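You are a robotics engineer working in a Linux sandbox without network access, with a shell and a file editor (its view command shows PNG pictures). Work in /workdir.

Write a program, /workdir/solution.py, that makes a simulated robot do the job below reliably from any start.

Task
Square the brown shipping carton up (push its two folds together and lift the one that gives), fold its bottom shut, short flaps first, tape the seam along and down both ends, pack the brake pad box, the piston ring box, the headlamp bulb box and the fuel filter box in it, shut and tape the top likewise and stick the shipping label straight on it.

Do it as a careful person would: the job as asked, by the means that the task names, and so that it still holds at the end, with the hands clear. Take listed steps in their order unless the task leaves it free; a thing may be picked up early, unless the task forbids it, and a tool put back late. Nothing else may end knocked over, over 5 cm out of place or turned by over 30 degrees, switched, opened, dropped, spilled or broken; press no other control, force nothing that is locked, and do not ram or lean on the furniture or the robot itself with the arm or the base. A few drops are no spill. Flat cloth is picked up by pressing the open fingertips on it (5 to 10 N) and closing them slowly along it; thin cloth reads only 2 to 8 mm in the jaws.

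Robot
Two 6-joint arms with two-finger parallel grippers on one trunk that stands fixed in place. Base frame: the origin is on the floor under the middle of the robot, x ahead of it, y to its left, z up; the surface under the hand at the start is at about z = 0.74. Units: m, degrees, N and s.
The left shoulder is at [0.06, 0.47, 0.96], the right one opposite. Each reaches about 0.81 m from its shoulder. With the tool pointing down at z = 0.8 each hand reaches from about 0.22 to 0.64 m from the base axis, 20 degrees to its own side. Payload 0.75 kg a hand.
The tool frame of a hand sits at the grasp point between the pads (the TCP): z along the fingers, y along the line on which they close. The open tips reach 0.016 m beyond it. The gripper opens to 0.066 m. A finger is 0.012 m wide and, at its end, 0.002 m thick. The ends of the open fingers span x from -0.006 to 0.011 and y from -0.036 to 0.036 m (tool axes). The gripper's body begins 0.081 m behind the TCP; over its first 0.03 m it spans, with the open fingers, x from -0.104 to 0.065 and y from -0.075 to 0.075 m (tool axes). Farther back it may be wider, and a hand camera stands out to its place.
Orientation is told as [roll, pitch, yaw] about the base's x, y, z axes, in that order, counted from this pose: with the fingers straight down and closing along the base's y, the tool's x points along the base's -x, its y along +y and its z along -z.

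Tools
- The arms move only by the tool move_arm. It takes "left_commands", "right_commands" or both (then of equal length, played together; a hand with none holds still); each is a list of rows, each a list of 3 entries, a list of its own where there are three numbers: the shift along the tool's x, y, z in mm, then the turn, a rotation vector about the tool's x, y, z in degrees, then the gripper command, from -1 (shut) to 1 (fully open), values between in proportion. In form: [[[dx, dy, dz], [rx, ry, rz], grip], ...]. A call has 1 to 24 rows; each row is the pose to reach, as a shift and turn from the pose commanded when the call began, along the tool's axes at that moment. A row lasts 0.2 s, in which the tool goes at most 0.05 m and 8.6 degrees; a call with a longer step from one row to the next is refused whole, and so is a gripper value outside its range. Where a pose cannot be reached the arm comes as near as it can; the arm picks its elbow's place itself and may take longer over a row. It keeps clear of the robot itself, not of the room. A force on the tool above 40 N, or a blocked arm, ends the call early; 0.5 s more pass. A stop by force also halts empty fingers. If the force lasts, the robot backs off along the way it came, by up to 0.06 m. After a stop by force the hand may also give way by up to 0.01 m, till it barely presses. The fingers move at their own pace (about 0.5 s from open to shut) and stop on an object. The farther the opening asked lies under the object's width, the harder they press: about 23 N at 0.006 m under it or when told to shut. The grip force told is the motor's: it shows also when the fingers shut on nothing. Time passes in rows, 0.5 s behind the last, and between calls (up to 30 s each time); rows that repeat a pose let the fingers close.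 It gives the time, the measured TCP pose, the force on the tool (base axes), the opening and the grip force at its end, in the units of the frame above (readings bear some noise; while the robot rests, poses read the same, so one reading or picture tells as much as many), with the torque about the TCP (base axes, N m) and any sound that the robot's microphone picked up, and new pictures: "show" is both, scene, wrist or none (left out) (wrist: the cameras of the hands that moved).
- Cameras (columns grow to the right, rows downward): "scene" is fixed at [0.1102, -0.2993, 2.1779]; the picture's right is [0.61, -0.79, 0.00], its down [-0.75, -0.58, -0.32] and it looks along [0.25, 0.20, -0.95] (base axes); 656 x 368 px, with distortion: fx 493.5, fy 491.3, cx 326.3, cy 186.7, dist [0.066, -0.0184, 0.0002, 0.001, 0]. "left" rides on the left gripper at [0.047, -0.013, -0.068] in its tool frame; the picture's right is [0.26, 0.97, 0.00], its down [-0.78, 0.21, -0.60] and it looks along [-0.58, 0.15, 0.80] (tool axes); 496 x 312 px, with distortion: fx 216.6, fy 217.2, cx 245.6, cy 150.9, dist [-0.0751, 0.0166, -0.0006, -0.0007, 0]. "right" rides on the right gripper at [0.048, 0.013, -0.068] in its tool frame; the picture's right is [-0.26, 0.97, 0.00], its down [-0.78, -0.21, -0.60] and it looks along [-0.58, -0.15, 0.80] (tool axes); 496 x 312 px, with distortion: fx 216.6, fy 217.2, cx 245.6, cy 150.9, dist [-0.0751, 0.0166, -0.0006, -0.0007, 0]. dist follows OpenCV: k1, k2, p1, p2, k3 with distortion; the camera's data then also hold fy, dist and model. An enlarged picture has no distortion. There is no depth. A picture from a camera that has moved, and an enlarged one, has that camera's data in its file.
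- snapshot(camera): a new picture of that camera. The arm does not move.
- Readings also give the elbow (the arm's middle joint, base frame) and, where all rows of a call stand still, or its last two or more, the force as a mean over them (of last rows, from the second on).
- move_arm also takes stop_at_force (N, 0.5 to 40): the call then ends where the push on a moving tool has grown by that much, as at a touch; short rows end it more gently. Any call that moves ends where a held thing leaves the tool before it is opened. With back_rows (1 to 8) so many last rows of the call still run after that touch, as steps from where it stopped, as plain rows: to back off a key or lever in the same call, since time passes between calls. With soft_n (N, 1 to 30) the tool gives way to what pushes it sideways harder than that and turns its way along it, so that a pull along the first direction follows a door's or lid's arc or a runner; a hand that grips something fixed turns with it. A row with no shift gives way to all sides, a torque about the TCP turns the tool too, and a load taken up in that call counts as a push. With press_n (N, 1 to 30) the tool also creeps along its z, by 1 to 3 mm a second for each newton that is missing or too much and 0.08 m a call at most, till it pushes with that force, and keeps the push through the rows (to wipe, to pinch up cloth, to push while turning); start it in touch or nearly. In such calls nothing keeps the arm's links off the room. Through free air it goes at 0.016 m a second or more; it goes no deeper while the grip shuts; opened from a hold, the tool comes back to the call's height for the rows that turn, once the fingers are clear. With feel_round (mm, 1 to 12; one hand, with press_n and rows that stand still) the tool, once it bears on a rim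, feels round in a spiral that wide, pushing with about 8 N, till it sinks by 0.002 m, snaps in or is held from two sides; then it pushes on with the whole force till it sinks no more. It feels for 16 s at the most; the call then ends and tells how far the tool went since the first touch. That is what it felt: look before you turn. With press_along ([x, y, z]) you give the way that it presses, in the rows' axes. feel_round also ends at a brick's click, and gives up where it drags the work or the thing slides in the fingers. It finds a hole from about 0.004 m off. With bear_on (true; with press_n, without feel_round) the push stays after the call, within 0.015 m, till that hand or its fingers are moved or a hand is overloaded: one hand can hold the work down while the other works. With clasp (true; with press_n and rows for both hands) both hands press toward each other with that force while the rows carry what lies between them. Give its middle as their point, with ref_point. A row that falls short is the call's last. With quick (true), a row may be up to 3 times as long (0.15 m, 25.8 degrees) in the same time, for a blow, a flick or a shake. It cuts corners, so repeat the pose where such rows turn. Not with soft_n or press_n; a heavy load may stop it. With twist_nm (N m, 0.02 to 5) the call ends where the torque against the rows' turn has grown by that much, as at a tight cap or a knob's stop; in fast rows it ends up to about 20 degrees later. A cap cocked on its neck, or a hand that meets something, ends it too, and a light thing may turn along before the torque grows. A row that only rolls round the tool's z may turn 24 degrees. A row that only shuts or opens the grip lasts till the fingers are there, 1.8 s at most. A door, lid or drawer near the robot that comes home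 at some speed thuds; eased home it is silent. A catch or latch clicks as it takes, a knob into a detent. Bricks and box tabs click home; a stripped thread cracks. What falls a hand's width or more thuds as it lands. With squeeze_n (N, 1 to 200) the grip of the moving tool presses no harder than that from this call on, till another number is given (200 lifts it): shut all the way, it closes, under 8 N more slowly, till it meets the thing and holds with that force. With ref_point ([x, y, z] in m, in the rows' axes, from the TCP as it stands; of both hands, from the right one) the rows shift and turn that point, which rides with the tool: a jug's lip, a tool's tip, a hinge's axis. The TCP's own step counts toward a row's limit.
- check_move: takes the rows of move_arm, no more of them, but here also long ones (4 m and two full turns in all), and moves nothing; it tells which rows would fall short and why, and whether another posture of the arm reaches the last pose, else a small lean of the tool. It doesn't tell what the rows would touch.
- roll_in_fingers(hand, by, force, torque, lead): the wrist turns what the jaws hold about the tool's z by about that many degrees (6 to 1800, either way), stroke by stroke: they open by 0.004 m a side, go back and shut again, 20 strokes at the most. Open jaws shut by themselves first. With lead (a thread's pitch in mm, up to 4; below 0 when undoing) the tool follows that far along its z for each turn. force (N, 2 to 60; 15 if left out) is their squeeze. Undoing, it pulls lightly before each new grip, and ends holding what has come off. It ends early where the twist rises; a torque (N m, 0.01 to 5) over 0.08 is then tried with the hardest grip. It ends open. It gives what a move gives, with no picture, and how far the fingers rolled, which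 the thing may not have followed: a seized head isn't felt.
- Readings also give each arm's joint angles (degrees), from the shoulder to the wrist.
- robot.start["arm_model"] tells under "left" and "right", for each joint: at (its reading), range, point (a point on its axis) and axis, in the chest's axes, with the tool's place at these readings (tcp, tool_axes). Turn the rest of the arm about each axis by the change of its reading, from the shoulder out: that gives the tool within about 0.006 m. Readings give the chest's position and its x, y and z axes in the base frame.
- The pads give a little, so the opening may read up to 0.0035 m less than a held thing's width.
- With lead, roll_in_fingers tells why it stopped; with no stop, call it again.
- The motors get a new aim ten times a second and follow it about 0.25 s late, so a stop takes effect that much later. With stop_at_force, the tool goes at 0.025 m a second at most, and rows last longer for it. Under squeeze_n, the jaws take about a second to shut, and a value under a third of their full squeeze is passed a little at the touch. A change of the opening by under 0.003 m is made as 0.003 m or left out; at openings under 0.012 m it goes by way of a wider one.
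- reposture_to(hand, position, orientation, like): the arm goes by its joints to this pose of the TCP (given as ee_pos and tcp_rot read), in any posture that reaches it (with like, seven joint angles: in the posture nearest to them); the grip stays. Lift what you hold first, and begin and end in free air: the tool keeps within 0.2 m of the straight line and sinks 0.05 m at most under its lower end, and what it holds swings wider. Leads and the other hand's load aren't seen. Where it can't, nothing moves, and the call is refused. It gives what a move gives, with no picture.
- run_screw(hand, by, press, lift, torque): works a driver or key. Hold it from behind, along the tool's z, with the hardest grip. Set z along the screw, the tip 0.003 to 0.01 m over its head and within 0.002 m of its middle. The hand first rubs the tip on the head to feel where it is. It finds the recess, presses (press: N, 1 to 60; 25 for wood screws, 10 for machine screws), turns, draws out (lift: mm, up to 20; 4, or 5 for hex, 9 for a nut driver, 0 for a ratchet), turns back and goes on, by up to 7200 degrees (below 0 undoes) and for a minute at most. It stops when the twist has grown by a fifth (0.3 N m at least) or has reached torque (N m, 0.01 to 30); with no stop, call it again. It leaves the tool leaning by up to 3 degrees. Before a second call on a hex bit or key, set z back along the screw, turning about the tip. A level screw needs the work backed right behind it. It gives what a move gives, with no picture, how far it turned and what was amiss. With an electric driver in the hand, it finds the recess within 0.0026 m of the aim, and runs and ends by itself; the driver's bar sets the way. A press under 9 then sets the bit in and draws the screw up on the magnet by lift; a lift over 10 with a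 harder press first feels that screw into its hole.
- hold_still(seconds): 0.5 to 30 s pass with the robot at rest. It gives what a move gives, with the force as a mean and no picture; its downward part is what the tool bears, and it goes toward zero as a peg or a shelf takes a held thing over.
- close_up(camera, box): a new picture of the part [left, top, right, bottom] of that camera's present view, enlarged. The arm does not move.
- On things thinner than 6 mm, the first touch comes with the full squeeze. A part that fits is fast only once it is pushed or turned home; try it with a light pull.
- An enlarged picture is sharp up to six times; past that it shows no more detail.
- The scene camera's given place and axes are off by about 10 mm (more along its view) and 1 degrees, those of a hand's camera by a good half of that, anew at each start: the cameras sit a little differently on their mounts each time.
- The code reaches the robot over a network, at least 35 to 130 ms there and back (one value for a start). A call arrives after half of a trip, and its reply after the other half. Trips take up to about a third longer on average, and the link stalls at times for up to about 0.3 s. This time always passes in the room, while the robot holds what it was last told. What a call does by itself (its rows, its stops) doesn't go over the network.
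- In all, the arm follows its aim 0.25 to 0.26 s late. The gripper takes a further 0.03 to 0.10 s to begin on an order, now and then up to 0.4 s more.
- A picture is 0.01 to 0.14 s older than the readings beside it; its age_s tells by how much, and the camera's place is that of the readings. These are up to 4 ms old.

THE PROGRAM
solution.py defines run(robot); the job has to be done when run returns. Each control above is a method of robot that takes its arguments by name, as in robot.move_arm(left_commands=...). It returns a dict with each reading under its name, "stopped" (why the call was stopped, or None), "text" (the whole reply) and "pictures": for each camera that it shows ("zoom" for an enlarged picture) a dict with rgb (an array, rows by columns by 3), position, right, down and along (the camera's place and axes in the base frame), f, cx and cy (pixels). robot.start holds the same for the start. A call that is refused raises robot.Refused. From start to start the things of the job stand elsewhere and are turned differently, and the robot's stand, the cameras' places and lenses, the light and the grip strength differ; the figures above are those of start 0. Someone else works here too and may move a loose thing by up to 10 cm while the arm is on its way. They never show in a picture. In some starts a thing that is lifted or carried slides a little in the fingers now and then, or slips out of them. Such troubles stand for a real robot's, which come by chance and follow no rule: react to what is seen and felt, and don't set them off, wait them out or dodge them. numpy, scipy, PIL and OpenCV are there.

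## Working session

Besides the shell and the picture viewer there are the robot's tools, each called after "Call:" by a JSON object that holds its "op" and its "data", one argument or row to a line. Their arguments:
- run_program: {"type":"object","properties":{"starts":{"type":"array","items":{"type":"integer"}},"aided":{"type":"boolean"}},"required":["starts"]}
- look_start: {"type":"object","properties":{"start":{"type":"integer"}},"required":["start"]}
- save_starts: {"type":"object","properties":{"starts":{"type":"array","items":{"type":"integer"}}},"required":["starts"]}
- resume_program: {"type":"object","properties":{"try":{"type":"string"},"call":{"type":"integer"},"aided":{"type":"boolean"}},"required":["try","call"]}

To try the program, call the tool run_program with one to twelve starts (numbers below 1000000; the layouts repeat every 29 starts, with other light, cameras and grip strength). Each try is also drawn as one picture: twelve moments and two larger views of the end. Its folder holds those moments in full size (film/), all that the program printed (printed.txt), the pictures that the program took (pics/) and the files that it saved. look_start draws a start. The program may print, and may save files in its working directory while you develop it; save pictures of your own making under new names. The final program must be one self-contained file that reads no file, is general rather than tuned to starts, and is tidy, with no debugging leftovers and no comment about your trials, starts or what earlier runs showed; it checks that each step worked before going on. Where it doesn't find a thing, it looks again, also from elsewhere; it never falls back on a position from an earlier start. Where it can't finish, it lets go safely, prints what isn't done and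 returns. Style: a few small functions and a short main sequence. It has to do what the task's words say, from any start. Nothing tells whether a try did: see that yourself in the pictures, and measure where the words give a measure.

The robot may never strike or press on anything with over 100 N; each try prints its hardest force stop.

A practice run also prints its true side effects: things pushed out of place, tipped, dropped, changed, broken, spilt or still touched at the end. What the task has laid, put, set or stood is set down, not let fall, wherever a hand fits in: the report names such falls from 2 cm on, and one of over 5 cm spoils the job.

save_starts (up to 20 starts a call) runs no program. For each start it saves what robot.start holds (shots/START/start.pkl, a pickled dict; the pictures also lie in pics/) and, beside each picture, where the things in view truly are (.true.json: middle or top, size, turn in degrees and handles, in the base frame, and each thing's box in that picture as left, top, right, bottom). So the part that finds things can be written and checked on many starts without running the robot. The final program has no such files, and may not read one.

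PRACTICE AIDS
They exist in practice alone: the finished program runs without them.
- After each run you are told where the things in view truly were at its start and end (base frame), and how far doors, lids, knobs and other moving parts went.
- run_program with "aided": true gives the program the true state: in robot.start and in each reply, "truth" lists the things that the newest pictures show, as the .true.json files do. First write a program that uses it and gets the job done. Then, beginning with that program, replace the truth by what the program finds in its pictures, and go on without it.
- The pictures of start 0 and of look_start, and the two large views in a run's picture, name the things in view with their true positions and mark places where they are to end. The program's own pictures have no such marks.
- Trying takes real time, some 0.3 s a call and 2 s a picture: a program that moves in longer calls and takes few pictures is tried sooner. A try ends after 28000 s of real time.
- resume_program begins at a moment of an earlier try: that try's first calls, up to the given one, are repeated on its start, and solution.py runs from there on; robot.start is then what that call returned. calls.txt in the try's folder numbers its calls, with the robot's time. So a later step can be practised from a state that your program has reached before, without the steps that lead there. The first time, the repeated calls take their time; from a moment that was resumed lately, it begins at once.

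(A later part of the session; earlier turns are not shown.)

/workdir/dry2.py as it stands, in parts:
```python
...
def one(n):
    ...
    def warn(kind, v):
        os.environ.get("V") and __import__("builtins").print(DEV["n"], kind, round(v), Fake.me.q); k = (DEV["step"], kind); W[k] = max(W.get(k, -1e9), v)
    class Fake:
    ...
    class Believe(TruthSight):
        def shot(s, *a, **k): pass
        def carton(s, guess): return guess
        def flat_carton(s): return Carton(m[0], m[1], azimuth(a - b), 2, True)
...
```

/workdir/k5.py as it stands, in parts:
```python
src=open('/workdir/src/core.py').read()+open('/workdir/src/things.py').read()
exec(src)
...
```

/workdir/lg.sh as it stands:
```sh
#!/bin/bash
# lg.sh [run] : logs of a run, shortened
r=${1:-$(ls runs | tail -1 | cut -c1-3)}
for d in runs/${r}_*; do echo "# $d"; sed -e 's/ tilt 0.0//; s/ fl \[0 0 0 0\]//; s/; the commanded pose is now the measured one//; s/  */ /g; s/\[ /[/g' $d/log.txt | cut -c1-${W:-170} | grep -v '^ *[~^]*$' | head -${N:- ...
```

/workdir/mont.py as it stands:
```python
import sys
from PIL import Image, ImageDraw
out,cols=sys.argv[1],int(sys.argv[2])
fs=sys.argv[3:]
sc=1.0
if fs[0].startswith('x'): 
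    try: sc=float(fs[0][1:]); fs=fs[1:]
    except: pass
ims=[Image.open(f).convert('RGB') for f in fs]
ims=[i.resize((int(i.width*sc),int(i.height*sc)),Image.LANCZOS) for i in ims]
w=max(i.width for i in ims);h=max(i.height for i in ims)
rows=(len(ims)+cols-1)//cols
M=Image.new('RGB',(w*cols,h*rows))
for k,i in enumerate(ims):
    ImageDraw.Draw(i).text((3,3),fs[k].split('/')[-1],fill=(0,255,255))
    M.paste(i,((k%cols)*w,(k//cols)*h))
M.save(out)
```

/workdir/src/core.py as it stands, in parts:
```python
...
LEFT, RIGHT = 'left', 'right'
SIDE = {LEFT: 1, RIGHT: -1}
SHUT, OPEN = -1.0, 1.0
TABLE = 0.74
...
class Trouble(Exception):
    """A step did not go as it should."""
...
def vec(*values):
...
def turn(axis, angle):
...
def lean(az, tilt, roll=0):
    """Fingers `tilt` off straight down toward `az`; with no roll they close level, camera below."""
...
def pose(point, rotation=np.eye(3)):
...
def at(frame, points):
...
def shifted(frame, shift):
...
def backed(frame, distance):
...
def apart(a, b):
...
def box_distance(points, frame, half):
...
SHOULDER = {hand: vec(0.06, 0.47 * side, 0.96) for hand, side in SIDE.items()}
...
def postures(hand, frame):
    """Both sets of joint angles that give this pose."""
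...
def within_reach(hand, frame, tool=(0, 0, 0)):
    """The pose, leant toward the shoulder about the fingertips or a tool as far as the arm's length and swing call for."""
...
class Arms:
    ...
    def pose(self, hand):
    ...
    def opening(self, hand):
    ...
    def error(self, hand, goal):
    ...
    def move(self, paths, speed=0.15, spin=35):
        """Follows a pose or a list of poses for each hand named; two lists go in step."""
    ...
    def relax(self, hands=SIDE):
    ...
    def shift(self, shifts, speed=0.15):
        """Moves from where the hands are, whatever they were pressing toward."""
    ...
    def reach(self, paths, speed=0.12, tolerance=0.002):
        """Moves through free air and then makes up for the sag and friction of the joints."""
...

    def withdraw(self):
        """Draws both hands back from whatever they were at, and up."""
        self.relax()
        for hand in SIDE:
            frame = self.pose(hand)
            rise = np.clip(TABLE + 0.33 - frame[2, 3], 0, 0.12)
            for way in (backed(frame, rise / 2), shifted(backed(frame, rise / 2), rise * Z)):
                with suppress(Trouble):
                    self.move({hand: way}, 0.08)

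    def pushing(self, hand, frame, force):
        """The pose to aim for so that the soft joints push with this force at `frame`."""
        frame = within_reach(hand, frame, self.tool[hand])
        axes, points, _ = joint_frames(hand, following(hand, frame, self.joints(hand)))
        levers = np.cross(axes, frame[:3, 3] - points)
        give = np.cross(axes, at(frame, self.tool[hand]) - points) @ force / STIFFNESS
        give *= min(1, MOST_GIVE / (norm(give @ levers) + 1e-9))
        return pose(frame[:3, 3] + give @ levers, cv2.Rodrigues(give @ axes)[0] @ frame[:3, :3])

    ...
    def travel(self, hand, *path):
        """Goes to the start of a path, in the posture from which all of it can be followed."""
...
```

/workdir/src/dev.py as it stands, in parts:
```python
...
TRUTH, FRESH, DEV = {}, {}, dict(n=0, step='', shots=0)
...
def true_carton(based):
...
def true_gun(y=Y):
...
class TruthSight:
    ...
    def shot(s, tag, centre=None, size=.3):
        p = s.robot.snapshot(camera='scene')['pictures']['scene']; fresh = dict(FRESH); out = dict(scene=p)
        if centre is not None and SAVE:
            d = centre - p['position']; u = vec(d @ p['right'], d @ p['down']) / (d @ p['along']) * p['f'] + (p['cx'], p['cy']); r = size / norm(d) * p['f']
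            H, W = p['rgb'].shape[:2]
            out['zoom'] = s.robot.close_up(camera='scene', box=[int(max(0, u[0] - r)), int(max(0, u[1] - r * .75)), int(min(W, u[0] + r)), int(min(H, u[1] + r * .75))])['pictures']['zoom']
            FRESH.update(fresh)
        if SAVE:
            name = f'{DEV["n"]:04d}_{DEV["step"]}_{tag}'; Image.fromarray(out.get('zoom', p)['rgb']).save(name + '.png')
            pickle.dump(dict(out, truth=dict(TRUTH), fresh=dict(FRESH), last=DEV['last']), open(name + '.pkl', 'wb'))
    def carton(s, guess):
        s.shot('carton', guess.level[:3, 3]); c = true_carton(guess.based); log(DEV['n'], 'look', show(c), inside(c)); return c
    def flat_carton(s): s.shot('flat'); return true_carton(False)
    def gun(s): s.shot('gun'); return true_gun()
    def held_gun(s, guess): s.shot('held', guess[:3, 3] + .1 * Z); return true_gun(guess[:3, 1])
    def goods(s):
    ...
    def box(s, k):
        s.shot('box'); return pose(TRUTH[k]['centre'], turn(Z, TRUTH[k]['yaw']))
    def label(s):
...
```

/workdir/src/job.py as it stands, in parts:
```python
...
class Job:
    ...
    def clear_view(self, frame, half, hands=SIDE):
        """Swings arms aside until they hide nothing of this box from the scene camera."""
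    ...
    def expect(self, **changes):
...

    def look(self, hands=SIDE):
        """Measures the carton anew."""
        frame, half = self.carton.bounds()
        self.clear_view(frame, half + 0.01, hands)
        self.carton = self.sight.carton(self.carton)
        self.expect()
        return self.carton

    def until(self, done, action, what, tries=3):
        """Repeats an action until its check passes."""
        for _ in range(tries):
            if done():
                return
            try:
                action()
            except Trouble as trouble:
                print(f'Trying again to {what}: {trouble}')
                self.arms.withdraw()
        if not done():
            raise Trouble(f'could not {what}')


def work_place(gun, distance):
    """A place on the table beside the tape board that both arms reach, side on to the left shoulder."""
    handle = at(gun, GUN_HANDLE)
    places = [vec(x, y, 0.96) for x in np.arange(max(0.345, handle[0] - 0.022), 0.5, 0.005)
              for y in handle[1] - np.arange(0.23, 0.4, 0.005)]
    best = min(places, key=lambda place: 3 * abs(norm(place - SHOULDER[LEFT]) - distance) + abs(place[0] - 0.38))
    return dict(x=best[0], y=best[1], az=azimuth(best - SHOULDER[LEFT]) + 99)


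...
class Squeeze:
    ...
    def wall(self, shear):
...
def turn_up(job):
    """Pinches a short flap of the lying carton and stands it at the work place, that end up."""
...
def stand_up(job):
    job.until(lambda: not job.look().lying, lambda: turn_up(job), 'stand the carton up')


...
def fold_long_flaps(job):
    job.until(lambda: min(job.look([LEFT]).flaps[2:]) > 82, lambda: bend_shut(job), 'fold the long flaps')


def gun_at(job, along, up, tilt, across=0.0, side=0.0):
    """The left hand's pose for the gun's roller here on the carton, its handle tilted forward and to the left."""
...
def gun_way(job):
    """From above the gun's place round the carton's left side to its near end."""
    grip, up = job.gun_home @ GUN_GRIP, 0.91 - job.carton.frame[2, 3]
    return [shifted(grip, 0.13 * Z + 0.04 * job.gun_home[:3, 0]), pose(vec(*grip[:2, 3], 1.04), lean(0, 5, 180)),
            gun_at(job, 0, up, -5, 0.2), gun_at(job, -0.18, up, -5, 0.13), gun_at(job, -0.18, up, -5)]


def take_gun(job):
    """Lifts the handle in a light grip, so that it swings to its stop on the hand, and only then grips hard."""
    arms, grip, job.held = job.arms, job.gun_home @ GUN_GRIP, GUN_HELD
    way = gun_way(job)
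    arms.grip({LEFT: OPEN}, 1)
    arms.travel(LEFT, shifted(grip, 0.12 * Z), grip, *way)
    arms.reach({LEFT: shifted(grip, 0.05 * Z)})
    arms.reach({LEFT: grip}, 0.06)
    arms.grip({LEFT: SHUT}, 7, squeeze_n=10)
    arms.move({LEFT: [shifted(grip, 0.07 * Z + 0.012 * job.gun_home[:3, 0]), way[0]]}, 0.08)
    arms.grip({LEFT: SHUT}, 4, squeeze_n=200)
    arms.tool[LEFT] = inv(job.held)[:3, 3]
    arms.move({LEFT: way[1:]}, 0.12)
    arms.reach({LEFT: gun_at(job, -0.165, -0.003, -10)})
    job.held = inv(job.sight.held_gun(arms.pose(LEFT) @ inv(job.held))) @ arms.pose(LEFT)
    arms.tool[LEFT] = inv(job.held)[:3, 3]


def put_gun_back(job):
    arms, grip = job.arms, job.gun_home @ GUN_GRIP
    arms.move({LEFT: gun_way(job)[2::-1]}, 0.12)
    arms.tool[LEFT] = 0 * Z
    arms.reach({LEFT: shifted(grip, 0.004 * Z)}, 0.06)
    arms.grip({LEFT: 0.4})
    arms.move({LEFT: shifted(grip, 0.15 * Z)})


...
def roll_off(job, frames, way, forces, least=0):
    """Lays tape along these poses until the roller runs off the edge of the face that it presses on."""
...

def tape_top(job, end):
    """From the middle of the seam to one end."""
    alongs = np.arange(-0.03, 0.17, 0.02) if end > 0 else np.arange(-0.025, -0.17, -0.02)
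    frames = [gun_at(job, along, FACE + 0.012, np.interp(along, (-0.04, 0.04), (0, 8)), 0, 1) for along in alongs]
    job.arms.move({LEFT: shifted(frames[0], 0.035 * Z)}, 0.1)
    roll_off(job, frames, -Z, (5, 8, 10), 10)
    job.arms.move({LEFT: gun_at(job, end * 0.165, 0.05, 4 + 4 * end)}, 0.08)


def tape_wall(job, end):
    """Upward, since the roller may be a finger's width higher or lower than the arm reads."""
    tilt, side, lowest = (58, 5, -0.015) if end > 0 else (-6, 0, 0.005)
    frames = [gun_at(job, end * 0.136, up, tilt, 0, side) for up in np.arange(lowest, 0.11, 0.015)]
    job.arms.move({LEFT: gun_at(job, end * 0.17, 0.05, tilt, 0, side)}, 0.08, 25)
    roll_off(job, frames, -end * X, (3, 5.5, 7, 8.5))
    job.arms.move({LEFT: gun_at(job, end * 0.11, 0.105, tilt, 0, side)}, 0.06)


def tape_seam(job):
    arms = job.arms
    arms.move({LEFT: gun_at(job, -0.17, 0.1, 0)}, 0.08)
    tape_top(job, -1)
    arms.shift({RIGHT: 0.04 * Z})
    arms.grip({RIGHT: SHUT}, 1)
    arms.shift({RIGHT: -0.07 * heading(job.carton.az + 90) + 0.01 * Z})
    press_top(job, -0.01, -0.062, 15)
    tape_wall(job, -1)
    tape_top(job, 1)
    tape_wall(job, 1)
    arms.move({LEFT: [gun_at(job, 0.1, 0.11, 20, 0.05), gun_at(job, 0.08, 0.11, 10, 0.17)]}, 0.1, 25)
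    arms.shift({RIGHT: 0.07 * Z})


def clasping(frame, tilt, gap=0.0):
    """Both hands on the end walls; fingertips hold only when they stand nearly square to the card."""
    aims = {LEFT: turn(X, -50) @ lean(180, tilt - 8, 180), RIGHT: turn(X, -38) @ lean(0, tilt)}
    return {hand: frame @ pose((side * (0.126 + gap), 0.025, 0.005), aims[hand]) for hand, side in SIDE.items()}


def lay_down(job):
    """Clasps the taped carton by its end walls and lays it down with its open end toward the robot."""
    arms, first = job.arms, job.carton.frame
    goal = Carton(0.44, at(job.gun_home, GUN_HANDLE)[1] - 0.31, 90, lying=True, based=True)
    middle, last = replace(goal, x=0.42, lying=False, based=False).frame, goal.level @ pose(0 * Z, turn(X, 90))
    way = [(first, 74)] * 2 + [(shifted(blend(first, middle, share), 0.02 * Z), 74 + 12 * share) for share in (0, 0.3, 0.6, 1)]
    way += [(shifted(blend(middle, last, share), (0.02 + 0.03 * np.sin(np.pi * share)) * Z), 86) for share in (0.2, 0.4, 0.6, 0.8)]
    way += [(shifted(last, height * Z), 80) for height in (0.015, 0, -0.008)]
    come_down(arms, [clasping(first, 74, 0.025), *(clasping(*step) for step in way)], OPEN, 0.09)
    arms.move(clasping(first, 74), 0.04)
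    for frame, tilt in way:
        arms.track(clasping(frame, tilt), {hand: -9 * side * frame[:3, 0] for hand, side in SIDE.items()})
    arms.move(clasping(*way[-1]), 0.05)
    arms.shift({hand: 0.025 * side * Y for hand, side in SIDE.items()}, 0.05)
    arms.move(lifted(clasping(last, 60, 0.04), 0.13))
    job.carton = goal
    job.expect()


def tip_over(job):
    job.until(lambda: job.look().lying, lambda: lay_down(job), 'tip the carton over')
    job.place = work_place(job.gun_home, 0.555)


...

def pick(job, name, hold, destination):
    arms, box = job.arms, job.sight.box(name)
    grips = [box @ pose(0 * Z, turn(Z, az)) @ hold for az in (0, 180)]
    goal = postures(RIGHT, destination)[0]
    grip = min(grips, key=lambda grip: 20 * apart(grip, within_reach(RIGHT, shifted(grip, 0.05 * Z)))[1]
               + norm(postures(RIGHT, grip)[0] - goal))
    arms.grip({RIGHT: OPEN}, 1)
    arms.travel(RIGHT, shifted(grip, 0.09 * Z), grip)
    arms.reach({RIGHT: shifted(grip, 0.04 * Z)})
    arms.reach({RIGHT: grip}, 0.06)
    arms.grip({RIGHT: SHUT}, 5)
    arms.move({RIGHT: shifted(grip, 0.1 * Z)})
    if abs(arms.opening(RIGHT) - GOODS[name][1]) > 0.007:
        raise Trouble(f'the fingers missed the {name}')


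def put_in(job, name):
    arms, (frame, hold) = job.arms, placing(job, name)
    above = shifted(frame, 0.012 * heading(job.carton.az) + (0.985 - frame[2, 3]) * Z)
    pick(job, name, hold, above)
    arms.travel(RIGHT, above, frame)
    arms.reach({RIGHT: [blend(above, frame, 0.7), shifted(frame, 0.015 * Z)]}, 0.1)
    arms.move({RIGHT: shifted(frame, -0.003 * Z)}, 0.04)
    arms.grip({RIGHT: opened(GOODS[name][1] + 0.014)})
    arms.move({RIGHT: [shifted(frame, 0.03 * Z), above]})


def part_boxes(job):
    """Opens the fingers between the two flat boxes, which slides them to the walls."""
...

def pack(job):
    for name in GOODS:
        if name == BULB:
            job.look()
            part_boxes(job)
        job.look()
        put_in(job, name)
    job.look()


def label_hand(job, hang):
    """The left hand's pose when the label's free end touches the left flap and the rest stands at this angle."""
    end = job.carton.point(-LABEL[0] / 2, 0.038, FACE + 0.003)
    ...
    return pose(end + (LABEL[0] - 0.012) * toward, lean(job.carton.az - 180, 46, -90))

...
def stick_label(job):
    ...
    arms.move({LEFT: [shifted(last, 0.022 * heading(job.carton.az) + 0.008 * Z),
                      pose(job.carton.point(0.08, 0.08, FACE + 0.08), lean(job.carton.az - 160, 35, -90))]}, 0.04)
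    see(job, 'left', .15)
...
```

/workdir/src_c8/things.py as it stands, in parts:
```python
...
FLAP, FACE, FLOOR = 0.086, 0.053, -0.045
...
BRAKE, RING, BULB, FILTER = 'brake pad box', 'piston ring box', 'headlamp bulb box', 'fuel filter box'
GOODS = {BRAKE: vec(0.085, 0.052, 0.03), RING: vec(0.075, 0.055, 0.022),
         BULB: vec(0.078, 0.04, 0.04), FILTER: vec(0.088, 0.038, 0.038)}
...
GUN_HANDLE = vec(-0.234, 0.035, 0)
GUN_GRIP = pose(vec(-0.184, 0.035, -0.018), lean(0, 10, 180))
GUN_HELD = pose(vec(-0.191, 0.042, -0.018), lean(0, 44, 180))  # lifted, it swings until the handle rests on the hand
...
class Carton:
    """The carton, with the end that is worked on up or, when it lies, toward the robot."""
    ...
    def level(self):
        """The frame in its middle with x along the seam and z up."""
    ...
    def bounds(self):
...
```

```bash
cd /workdir; N=100 W=150 ./lg.sh | sed 's/ sh.*based//; s/ d\[.*\] / /; s/(0.38[78],0.02[45]) az 40//'; cd runs/114_start17; python3 ../../mont.py /workdir/v/m.png 3 x0.8 far.png near.png *_top.png
```

```text
# runs/114_start17
== 16 tape_seam call 599 t=717.7
 601  GUN [-181 1 66] est [-175 10 66] lean -2 side -1 piv 47 tw 1 F[-2 -2 -8] 
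 603 GUN [-37 -2 78] est [-32 8 75] lean 1 side 1 piv 48 tw 1 F[-2 -10 -3] 
 608 reached GUN [-35 -13 98] est [-26 -4 94] lean 3 side 2 piv 48 tw 0 F[-1 1 -2] 
 610 GUN [-36 -12 65] est [-27 -1 63] lean 4 side 2 piv 48 tw 0 F[-1 -1 1] 
 612 GUN [-37 -10 64] est [-27 0 62] lean 4 side 1 piv 48 tw 0 F[-1 -3 4] rip
 614 GUN [-36 -9 64] est [-27 -1 62] lean 4 side 1 piv 48 tw 0 F[-1 -3 8] 
 616 GUN [-35 -9 64] est [-34 1 61] lean -1 side 1 piv 48 tw 2 F[2 4 6] rip
 618 GUN [-46 -6 64] est [-56 2 57] lean -5 side 0 piv 47 tw 4 F[4 7 3] 
 620 GUN [-67 -8 64] est [-83 0 56] lean -6 side -0 piv 47 tw 5 F[4 7 4] rip
 622 GUN [-86 -8 64] est [-104 0 56] lean -7 side -0 piv 47 tw 6 F[5 7 3] rip
 624 GUN [-108 -7 64] est [-125 -1 56] lean -7 side -0 piv 46 tw 6 F[4 7 3] rip
 626 GUN [-162 5 40] est [-162 15 38] lean 0 side -2 piv 48 tw 2 F[5 9 -7] 
 628 GUN [-161 0 26] est [-162 10 24] lean -2 side -0 piv 48 tw 2 F[-7 -12 -3] snap
 630 GUN [-161 1 26] est [-162 10 24] lean -2 side -1 piv 47 tw 2 F[-7 -11 -2] 
 632 GUN [-162 0 26] est [-162 9 24] lean -2 side -0 piv 48 tw 1 F[-6 -10 -3] 
 634 GUN [-162 0 26] est [-161 10 25] lean -2 side -0 piv 48 tw 1 F[-6 -9 -4] 
 638 reached GUN [-161 1 27] est [-161 10 26] lean -2 side -1 piv 47 tw 2 F[-5 -9 -4] 
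 640  GUN [-161 1 29] est [-163 10 26] lean -2 side -0 piv 47 tw 2 F[-5 -8 -4] 
 642 GUN [-170 1 39] est [-170 10 38] lean -7 side 1 piv 48 tw 2 F[6 9 -6] 
 646 reached GUN [-162 -11 6] est [-164 -1 4] lean -8 side 1 piv 48 tw 2 F[5 9 -6] 
 648 GUN [-135 -13 -8] est [-132 -3 -8] lean -9 side 0 piv 48 tw 1 F[-10 -12 -3] 
 650 (0.389,0.026) az 40 GUN [-135 -15 -5] est [-121 -6 0] lean -7 side 1 piv 48 tw -2 F[-9 -8 -7] rip
 652 GUN [-135 -16 -2] est [-116 -8 5] lean -6 side 1 piv 47 tw -3 F[-12 -11 -6] 
 654 GUN [-135 -12 8] est [-110 -3 18] lean -5 side 1 piv 48 tw -4 F[-7 -3 -8] snap, rip
 656 GUN [-135 -8 22] est [-109 -1 32] lean -5 side -0 piv 47 tw -4 F[-6 -2 -9] rip
 658 GUN [-135 -12 41] est [-109 -3 51] lean -5 side 1 piv 47 tw -4 F[-5 -2 -9] rip
 660 (0.390,0.026) az 40 GUN [-84 -17 73] est [-93 -10 76] lean -15 side 0 piv 46 tw 1 F[-3 -2 -7] rip
 662 GUN [-117 0 78] est [-110 6 82] lean -6 side -1 piv 47 tw 0 F[-7 -12 0] 
 664 (0.390,0.027) az 40 GUN [-41 -2 76] est [-31 8 77] lean 2 side 1 piv 48 tw -0 F[-3 -11 -1] 
 667 reached GUN [-43 -5 90] est [-34 2 90] lean 2 side 1 piv 47 tw 0 F[1 7 -7] 
 669 GUN [-47 -1 65] est [-39 6 64] lean 3 side 0 piv 47 tw 0 F[-1 -1 2] 
 671 GUN [-48 -3 64] est [-41 4 64] lean 3 side 1 piv 47 tw 0 F[0 6 4] snap, rip
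 673 GUN [-47 -1 64] est [-42 2 63] lean 3 side -1 piv 46 tw 1 F[0 6 6] 
 675 GUN [-25 -6 64] est [-19 -2 62] lean 5 side -1 piv 46 tw 1 F[-2 -5 10] rip
 677 GUN [-4 -6 63] est [4 -1 61] lean 8 side -1 piv 46 tw 0 F[-2 -7 10] rip
 679 GUN [19 -6 63] est [26 -1 60] lean 9 side -1 piv 46 tw 1 F[-1 -3 6] rip
 681 GUN [40 -4 64] est [51 1 59] lean 10 side -1 piv 46 tw 0 F[-1 -2 4] rip
 683 GUN [51 -1 64] est [62 3 59] lean 10 side -1 piv 46 tw 0 F[-1 6 2] rip
 685 GUN [77 -6 64] est [88 1 59] lean 10 side -0 piv 47 tw 0 F[-2 7 2] rip
 687 GUN [94 -7 64] est [103 -1 58] lean 10 side -1 piv 47 tw 1 F[-2 6 2] rip
 689 GUN [116 -7 64] est [127 0 58] lean 10 side -0 piv 47 tw 0 F[-2 7 1] rip
 691 GUN [143 0 53] est [153 7 46] lean 9 side -2 piv 47 tw 0 F[-2 6 -6] 
 693 GUN [145 2 36] est [156 8 30] lean 10 side -1 piv 47 tw 0 F[3 -11 -1] snap
 695 GUN [170 -2 57] est [169 7 34] lean 58 side 7 piv 48 tw 0 F[-8 8 -4] 
 699 reached GUN [157 -14 10] est [156 -3 -14] lean 59 side 8 piv 48 tw -0 F[-8 8 -2] 
 701 GUN [138 -10 -7] est [131 1 -25] lean 59 side 7 piv 48 tw 2 F[13 -9 -7] 
 703 GUN [139 -8 -7] est [126 -1 -19] lean 57 side 6 piv 47 tw 3 F[9 -4 -8] rip
 705 GUN [137 -5 -11] est [118 -1 -16] lean 55 side 5 piv 46 tw 5 F[8 -4 -7] 
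 707 GUN [137 -1 3] est [116 -2 0] lean 55 side 4 piv 45 tw 6 F[6 -2 -9] snap, rip
 709 GUN [136 -2 18] est [117 -2 15] lean 55 side 4 piv 45 tw 5 F[6 -1 -9] 
 711 GUN [136 -2 34] est [117 -2 31] lean 55 side 4 piv 45 tw 5 F[7 -2 -9] rip
 713 GUN [136 -1 47] est [117 -2 44] lean 55 side 4 piv 45 tw 6 F[6 -1 -8] 
 715 GUN [103 -2 71] est [83 -3 69] lean 59 side 1 piv 45 tw 5 F[0 -1 -8] rip
 717 GUN [124 6 82] est [104 4 80] lean 52 side 4 piv 45 tw 6 F[9 -11 -6] 
 719 GUN [71 164 106] est [77 175 103] lean 9 side 1 piv 48 tw 2 F[2 -6 -1] snap
 721 GUN [70 163 106] est [78 176 102] lean 10 side 2 piv 49 tw 1 F[3 -5 -2] 
== 17 put_gun_back call 721 t=805.5
== 18 wall_views call 727 t=820.3
729 look (0.390,0.027) az 40 pad? [-3 -60 -31] y0 ring? [0 57 -36] y0 t3 bulb? [-4 -1 -26] y0 filter? [-6 1 13] y-89
== end call 738 t 835.4
```

View /workdir/v/m.png

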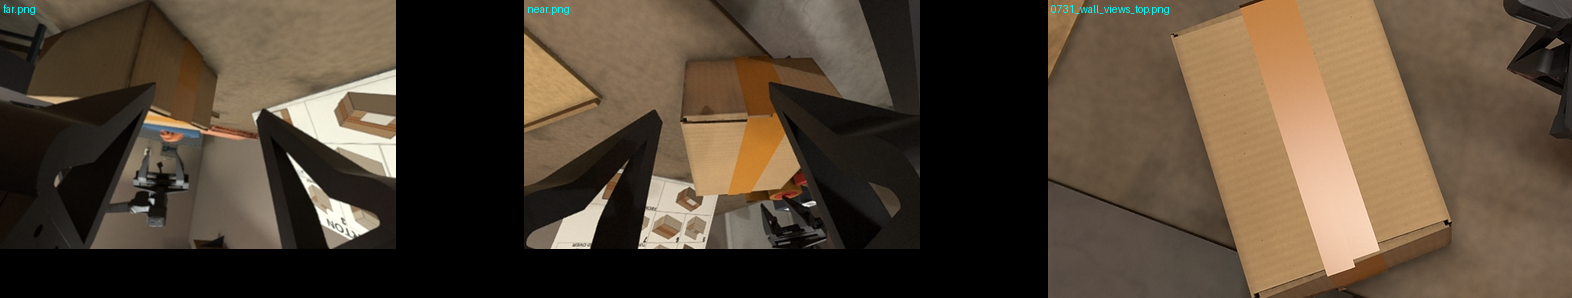

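```bash
cd /workdir
python3 - <<'EOF'
s=open('src/core.py').read()
old=s[s.index('    def withdraw(self'):s.index('    def pushing(self')]
new='''    def withdraw(self):
        """Draws both hands back from whatever they were at, and up."""
        self.relax()
        for hand in SIDE:
            frame = self.pose(hand)
            rise = np.clip(TABLE + 0.33 - frame[2, 3], 0, 0.12)
            eased = shifted(frame, 0.05 * rise * Z)
            with suppress(Trouble):
                self.move({hand: [eased, backed(eased, rise / 2), shifted(backed(eased, rise / 2), rise * Z)]}, 0.08)

'''
s=s.replace(old,new)
open('src/core.py','w').write(s)

s=open('src/job.py').read()
old=s[s.index('    def look(self'):s.index('    def until(self')]
new='''    def look(self, *others, hands=SIDE):
        """Measures the carton anew; it stands as expected or in one of these other ways."""
        frame, half = self.carton.bounds()
        self.clear_view(frame, half + 0.01, hands)
        self.carton = self.sight.carton(self.carton, *others)
        self.expect()
        return self.carton

'''
s=s.replace(old,new).replace('job.look([LEFT])','job.look(hands=[LEFT])')
s=s.replace('''    job.until(lambda: not job.look().lying, lambda: turn_up(job), 'stand the carton up')''','''    before = job.carton
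    job.until(lambda: not job.look(before).lying, lambda: turn_up(job), 'stand the carton up')''')
s=s.replace('''    job.until(lambda: job.look().lying, lambda: lay_down(job), 'tip the carton over')
''','''    before, tumbled = job.carton, Carton(0.46, job.carton.y, 90, based=True)
    job.until(lambda: job.look(before, tumbled).based, lambda: lay_down(job), 'tip the carton over')
''')
old=s[s.index('def pick(job'):s.index('def put_in(job')]
new='''def straddle(arms, grip):
    """Lowers the open right hand over a box; if a fingertip comes down on it, the hand tries a little to each side."""
    for aside in (0, 0.007, -0.007, 0.013, -0.013):
        frame = grip @ pose(aside * Y)
        arms.reach({RIGHT: shifted(frame, 0.03 * Z)}, 0.08)
        arms.reach({RIGHT: frame}, 0.05)
        if arms.error(RIGHT, frame)[2] > -0.007:
            return frame
        arms.shift({RIGHT: 0.012 * Z})
    raise Trouble('the fingers did not get past the box')


def pick(job, name, hold, destination):
    arms, box = job.arms, job.goods[name]
    grips = [box @ pose(0 * Z, turn(Z, az)) @ hold for az in (0, 180)]
    goal = postures(RIGHT, destination)[0]
    grip = min(grips, key=lambda grip: 20 * apart(grip, within_reach(RIGHT, shifted(grip, 0.05 * Z)))[1]
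               + norm(postures(RIGHT, grip)[0] - goal))
    arms.grip({RIGHT: OPEN}, 1)
    arms.travel(RIGHT, shifted(grip, 0.09 * Z), grip)
    grip = straddle(arms, grip)
    arms.grip({RIGHT: SHUT}, 5)
    if abs(arms.opening(RIGHT) - GOODS[name][1]) > 0.007:
        arms.grip({RIGHT: OPEN})
        raise Trouble(f'the fingers missed the {name}')
    arms.move({RIGHT: shifted(grip, 0.1 * Z)})


'''
s=s.replace(old,new)
s=s.replace('''    pick(job, name, hold, above)
''','''    if name == BULB:
        part_boxes(job)
    pick(job, name, hold, above)
''')
old=s[s.index('def pack(job'):s.index('def label_hand(')]
new='''def packed(job, name):
    """Looks at the carton and for a box, and tells whether the one is in the other."""
    job.clear_view(pose(vec(0.48, -0.27, TABLE + 0.06)), vec(0.2, 0.4, 0.06), [RIGHT])
    job.look()
    job.goods[name] = job.sight.box(name)
    return box_distance(job.goods[name][:3, 3], job.carton.frame, vec(0.11, 0.075, 0.035)) < 0


def pack(job):
    for name in GOODS:
        job.until(lambda: packed(job, name), lambda: put_in(job, name), f'pack the {name}', tries=4)


'''
s=s.replace(old,new)
s=s.replace('''    job.arms.move({LEFT: shifted(frames[0], 0.035 * Z)}, 0.1)
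    roll_off''','''    job.arms.move({LEFT: shifted(frames[0], 0.035 * Z)}, 0.1)
    roll_off''')
# measure the hold before every stroke
old=s[s.index('def take_gun(job'):s.index('def put_gun_back(job')]
new='''def take_gun(job):
    """Lifts the handle in a light grip, so that it swings to its stop on the hand, and only then grips hard."""
    arms, grip, job.held = job.arms, job.gun_home @ GUN_GRIP, GUN_HELD
    way = gun_way(job)
    arms.grip({LEFT: OPEN}, 1)
    arms.travel(LEFT, shifted(grip, 0.12 * Z), grip, *way)
    arms.reach({LEFT: shifted(grip, 0.05 * Z)})
    arms.reach({LEFT: grip}, 0.06)
    arms.grip({LEFT: SHUT}, 7, squeeze_n=10)
    arms.move({LEFT: [shifted(grip, 0.07 * Z + 0.012 * job.gun_home[:3, 0]), way[0]]}, 0.08)
    arms.grip({LEFT: SHUT}, 4, squeeze_n=200)
    arms.tool[LEFT] = inv(job.held)[:3, 3]
    arms.move({LEFT: way[1:]}, 0.12)


def hover(job, *place):
    """Brings the roller to a place and sees how the gun sits in the hand there."""
    arms = job.arms
    arms.reach({LEFT: gun_at(job, *place)}, 0.1, 0.005)
    job.held = inv(job.sight.held_gun(arms.pose(LEFT) @ inv(job.held))) @ arms.pose(LEFT)
    arms.tool[LEFT] = inv(job.held)[:3, 3]


'''
s=s.replace(old,new)
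old=s[s.index('def tape_top(job'):s.index('def tape_seam(job')]
new='''def tape_top(job, end):
    """From the middle of the seam to one end."""
    hover(job, -0.03, 0.095, 0)
    frames = [gun_at(job, along, FACE + 0.012, np.interp(along, (-0.04, 0.04), (0, 8)), 0, 1)
              for along in np.arange(-0.03, end * 0.18, end * 0.02)]
    roll_off(job, frames, -Z, (5, 8, 10), 10)
    job.arms.move({LEFT: gun_at(job, end * 0.165, 0.05, 4 + 4 * end)}, 0.08)


def tape_wall(job, end):
    """Upward, since the roller may be a finger's width higher or lower than the arm reads."""
    tilt, side, lowest = (58, 5, -0.012) if end > 0 else (-6, 0, 0.005)
    hover(job, end * 0.17, 0.03, tilt, 0, side)
    frames = [gun_at(job, end * 0.136, up, tilt, 0, side) for up in np.arange(lowest, 0.11, 0.015)]
    roll_off(job, frames, -end * X, (3, 5.5, 7, 8.5))
    job.arms.move({LEFT: gun_at(job, end * 0.11, 0.105, tilt, 0, side)}, 0.06)


'''
s=s.replace(old,new).replace("    arms.move({LEFT: gun_at(job, -0.17, 0.1, 0)}, 0.08)\n","")
s=s.replace('''    grip, up = job.gun_home @ GUN_GRIP, 0.91 - job.carton.frame[2, 3]
    return [shifted(grip, 0.13 * Z + 0.04 * job.gun_home[:3, 0]), pose(vec(*grip[:2, 3], 1.04), lean(0, 5, 180)),
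            gun_at(job, 0, up, -5, 0.2), gun_at(job, -0.18, up, -5, 0.13), gun_at(job, -0.18, up, -5)]''','''    grip = job.gun_home @ GUN_GRIP
    return [shifted(grip, 0.13 * Z + 0.04 * job.gun_home[:3, 0]), pose(vec(*grip[:2, 3], 1.04), lean(0, 5, 180)),
            gun_at(job, 0, 0.1, 0, 0.18)]''').replace("From above the gun's place round the carton's left side to its near end.","From above the gun's place to the carton's left side.").replace("gun_way(job)[2::-1]","gun_way(job)[::-1]")
open('src/job.py','w').write(s)

s=open('src/dev.py').read()
s=s.replace('''    def carton(s, guess):
        s.shot('carton', guess.level[:3, 3]); c = true_carton(guess.based); log''','''    def carton(s, guess, *others):
        DEV['guess'] = [dict(g.__dict__) for g in (guess, *others)]
        s.shot('carton', guess.level[:3, 3]); c = true_carton(guess.based or any(o.based for o in others)); log''')
s=s.replace("dict(out, truth=dict(TRUTH), fresh=dict(FRESH), last=DEV['last'])","dict(out, truth=dict(TRUTH), fresh=dict(FRESH), last=DEV['last'], guess=DEV.get('guess'))")
s=s.replace("def held_gun(s, guess): s.shot('held', guess[:3, 3] + .1 * Z); return true_gun(guess[:3, 1])","def held_gun(s, guess): DEV['guess'] = guess; s.shot('held', at(guess, (-.08, .03, 0)), .2); return true_gun(guess[:3, 1])")
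s=s.replace("s.shot('box'); return","DEV['guess'] = k; s.shot('box', vec(*TRUTH[k]['centre']), .15); return")
open('src/dev.py','w').write(s)
EOF
cat dryhooks.py; sed -i 's/def carton(s, guess): return guess/def carton(s, guess, *o): return guess/' dry2.py
```

```text
Believe.goods = lambda s: {k: pose(T[k]['centre'], turn(Z, T[k]['yaw'])) if k in T else pose(vec(.45, -.4, .76)) for k in GOODS}
Believe.held_gun = lambda s, guess: guess
def _box(s, k, *a):
    DEV['gap'] = GOODS[k][1]; DEV.setdefault('ignore', set()).add(k[:6]); return Believe.goods(s)[k]
Believe.box = _box
g['squeeze_open'] = lambda job, *a: job.expect(shear=90, y=job.carton.y - .02)
```

```bash
cd /workdir; cat > dryhooks.py <<'EOF'
Believe.goods = lambda s: {k: pose(T[k]['centre'], turn(Z, T[k]['yaw'])) if k in T else pose(vec(.45, -.4, .76)) for k in GOODS}
Believe.held_gun = lambda s, guess: guess
def _box(s, k, *a):
    if k[:6] in DEV.setdefault('ignore', set()): return DEV['job'].carton.frame
    DEV['gap'] = GOODS[k][1]; DEV['ignore'].add(k[:6]); return Believe.goods(s)[k]
Believe.box = _box
g['squeeze_open'] = lambda job, *a: job.expect(shear=90, y=job.carton.y - .02)
def _roll_off(job, frames, way, forces, least=0):
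    inv_ = inv(job.carton.frame)
    for f in frames:
        p = at(inv_ @ f, job.arms.tool[LEFT])
        if abs(p[0]) < .145 and p[2] < .07: job.arms.move({LEFT: f})
g['roll_off'] = _roll_off
EOF
./b.py; time python3 dry2.py 0 3 13 15 23 25 27 28
```

```text
== end call 371 t 630
fold_long_flaps: r leans x5: 32@27 25@28 8@25 8@23
take_gun: l hits handle x8: 3@28 3@27 3@25 3@23
put_gun_back: l hits handle x8: -1@28 -1@27 -1@25 -1@23
tip_over: l hits handle x8: 11@25 11@15 11@13 10@3
spread: l jump x8: 34@28 34@27 34@25 34@23
pack: r leans x6: 16@25 16@23 16@0 15@28
stick_label: l limit q5 x5: 15@25 15@15 13@13 12@3
tip_over: l hits gun x4: 20@13 19@3 18@23 17@15
fold_short_flaps: l leans x3: 17@25 15@15 12@13
tape_seam: l leans x3: 8@25 7@15 5@13
survey: l leans x1: 6@15
square_up: l leans x2: 15@25 10@15
fold_long_flaps: l leans x1: 3@23
tip_over: r hits headla x1: 3@23
tape_seam: r leans x3: 11@27 5@28 4@25
spread: r leans x2: 21@27 15@28
fold_short_flaps: r leans x2: 8@27 5@28
fold_long_flaps: arms touch x2: 6@27 -2@28
tip_over: r hits brake  x1: -4@27
stick_label: r leans x2: 5@27 4@28
take_gun: l limit q5 x1: 1@28
put_gun_back: l limit q5 x1: 1@28
tip_over: l limit q5 x1: 0@28
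pack: r limit q5 x1: 5@28
take_label: l limit q5 x1: 0@28
real	0m56.761s
user	0m56.527s
sys	0m0.167s
```

```bash
cd /workdir; python3 - <<'EOF'
s=open('src/job.py').read()
s=s.replace("3 * abs(norm(place - SHOULDER[LEFT]) - distance) + abs(place[0] - 0.38))","3 * abs(norm(place - SHOULDER[LEFT]) - distance) + abs(place[0] - 0.38)\n               + 5 * max(norm(place - SHOULDER[RIGHT]) - 0.635, 0))")
open('src/job.py','w').write(s)
EOF
./b.py; sed -i 's/DEV\["n"\], kind, round(v), Fake.me.q)/DEV["n"], DEV["step"], kind, round(v), Fake.me.T["left"][:3,3], Fake.me.q["left"].round())/' dry2.py; V=1 python3 dry2.py 3 | grep "tip_over l\|stick_label l" | awk 'NR%3==1' | head -40
```

```text
149 tip_over l hits handle -4 [0.45  0.054 0.85 ] [26. 50. 84. 89. 72. 89.]
149 tip_over l hits gun 5 [0.458 0.066 0.847] [24. 50. 84. 89. 72. 89.]
150 tip_over l hits handle 4 [0.458 0.066 0.853] [24. 49. 84. 88. 72. 90.]
150 tip_over l hits gun 17 [0.458 0.083 0.853] [22. 48. 86. 87. 73. 88.]
150 tip_over l hits handle 10 [0.458 0.091 0.853] [21. 48. 87. 87. 74. 88.]
368 stick_label l limit q5 -1 [0.397 0.159 0.987] [  27.   17.   85. -144.  -79.  174.]
368 stick_label l limit q5 3 [0.397 0.159 1.032] [  27.   16.   78. -145.  -86.  178.]
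368 stick_label l limit q5 8 [0.397 0.159 1.077] [  27.   16.   70. -145.  -93.  183.]
```

```bash
cd /workdir; python3 - <<'EOF'
s=open('src/job.py').read()
s=s.replace("(side * (0.126 + gap), 0.025, 0.005)","(side * (0.126 + gap), 0.033, 0.005)")
s=s.replace("arms.shift({hand: 0.025 * side * Y for hand, side in SIDE.items()}, 0.05)","arms.shift({hand: vec(0, 0.02 * side, 0.008) for hand, side in SIDE.items()}, 0.05)")
s=s.replace("at(job.gun_home, GUN_HANDLE)[1] - 0.31, 90","at(job.gun_home, GUN_HANDLE)[1] - 0.32, 90")
s=s.replace("lean(job.carton.az - 160, 35, -90))]}, 0.04)","lean(job.carton.az - 160, 35, -65))]}, 0.04)")
open('src/job.py','w').write(s)
EOF
./b.py; python3 dry2.py 3 13 23 27 | grep "tip_over\|stick\|end\|ERR\|r leans"; ./b.py -s
```

```text
== end call 370 t 631
tip_over: l hits handle x1: -5@3
tip_over: l hits gun x3: 0@3 -1@13 -2@23
pack: r leans x3: 16@23 15@27 15@3
fold_long_flaps: r leans x2: 17@27 8@23
spread: r leans x1: 9@27
tape_seam: r leans x1: 4@27
stick_label: r leans x1: 4@27
```

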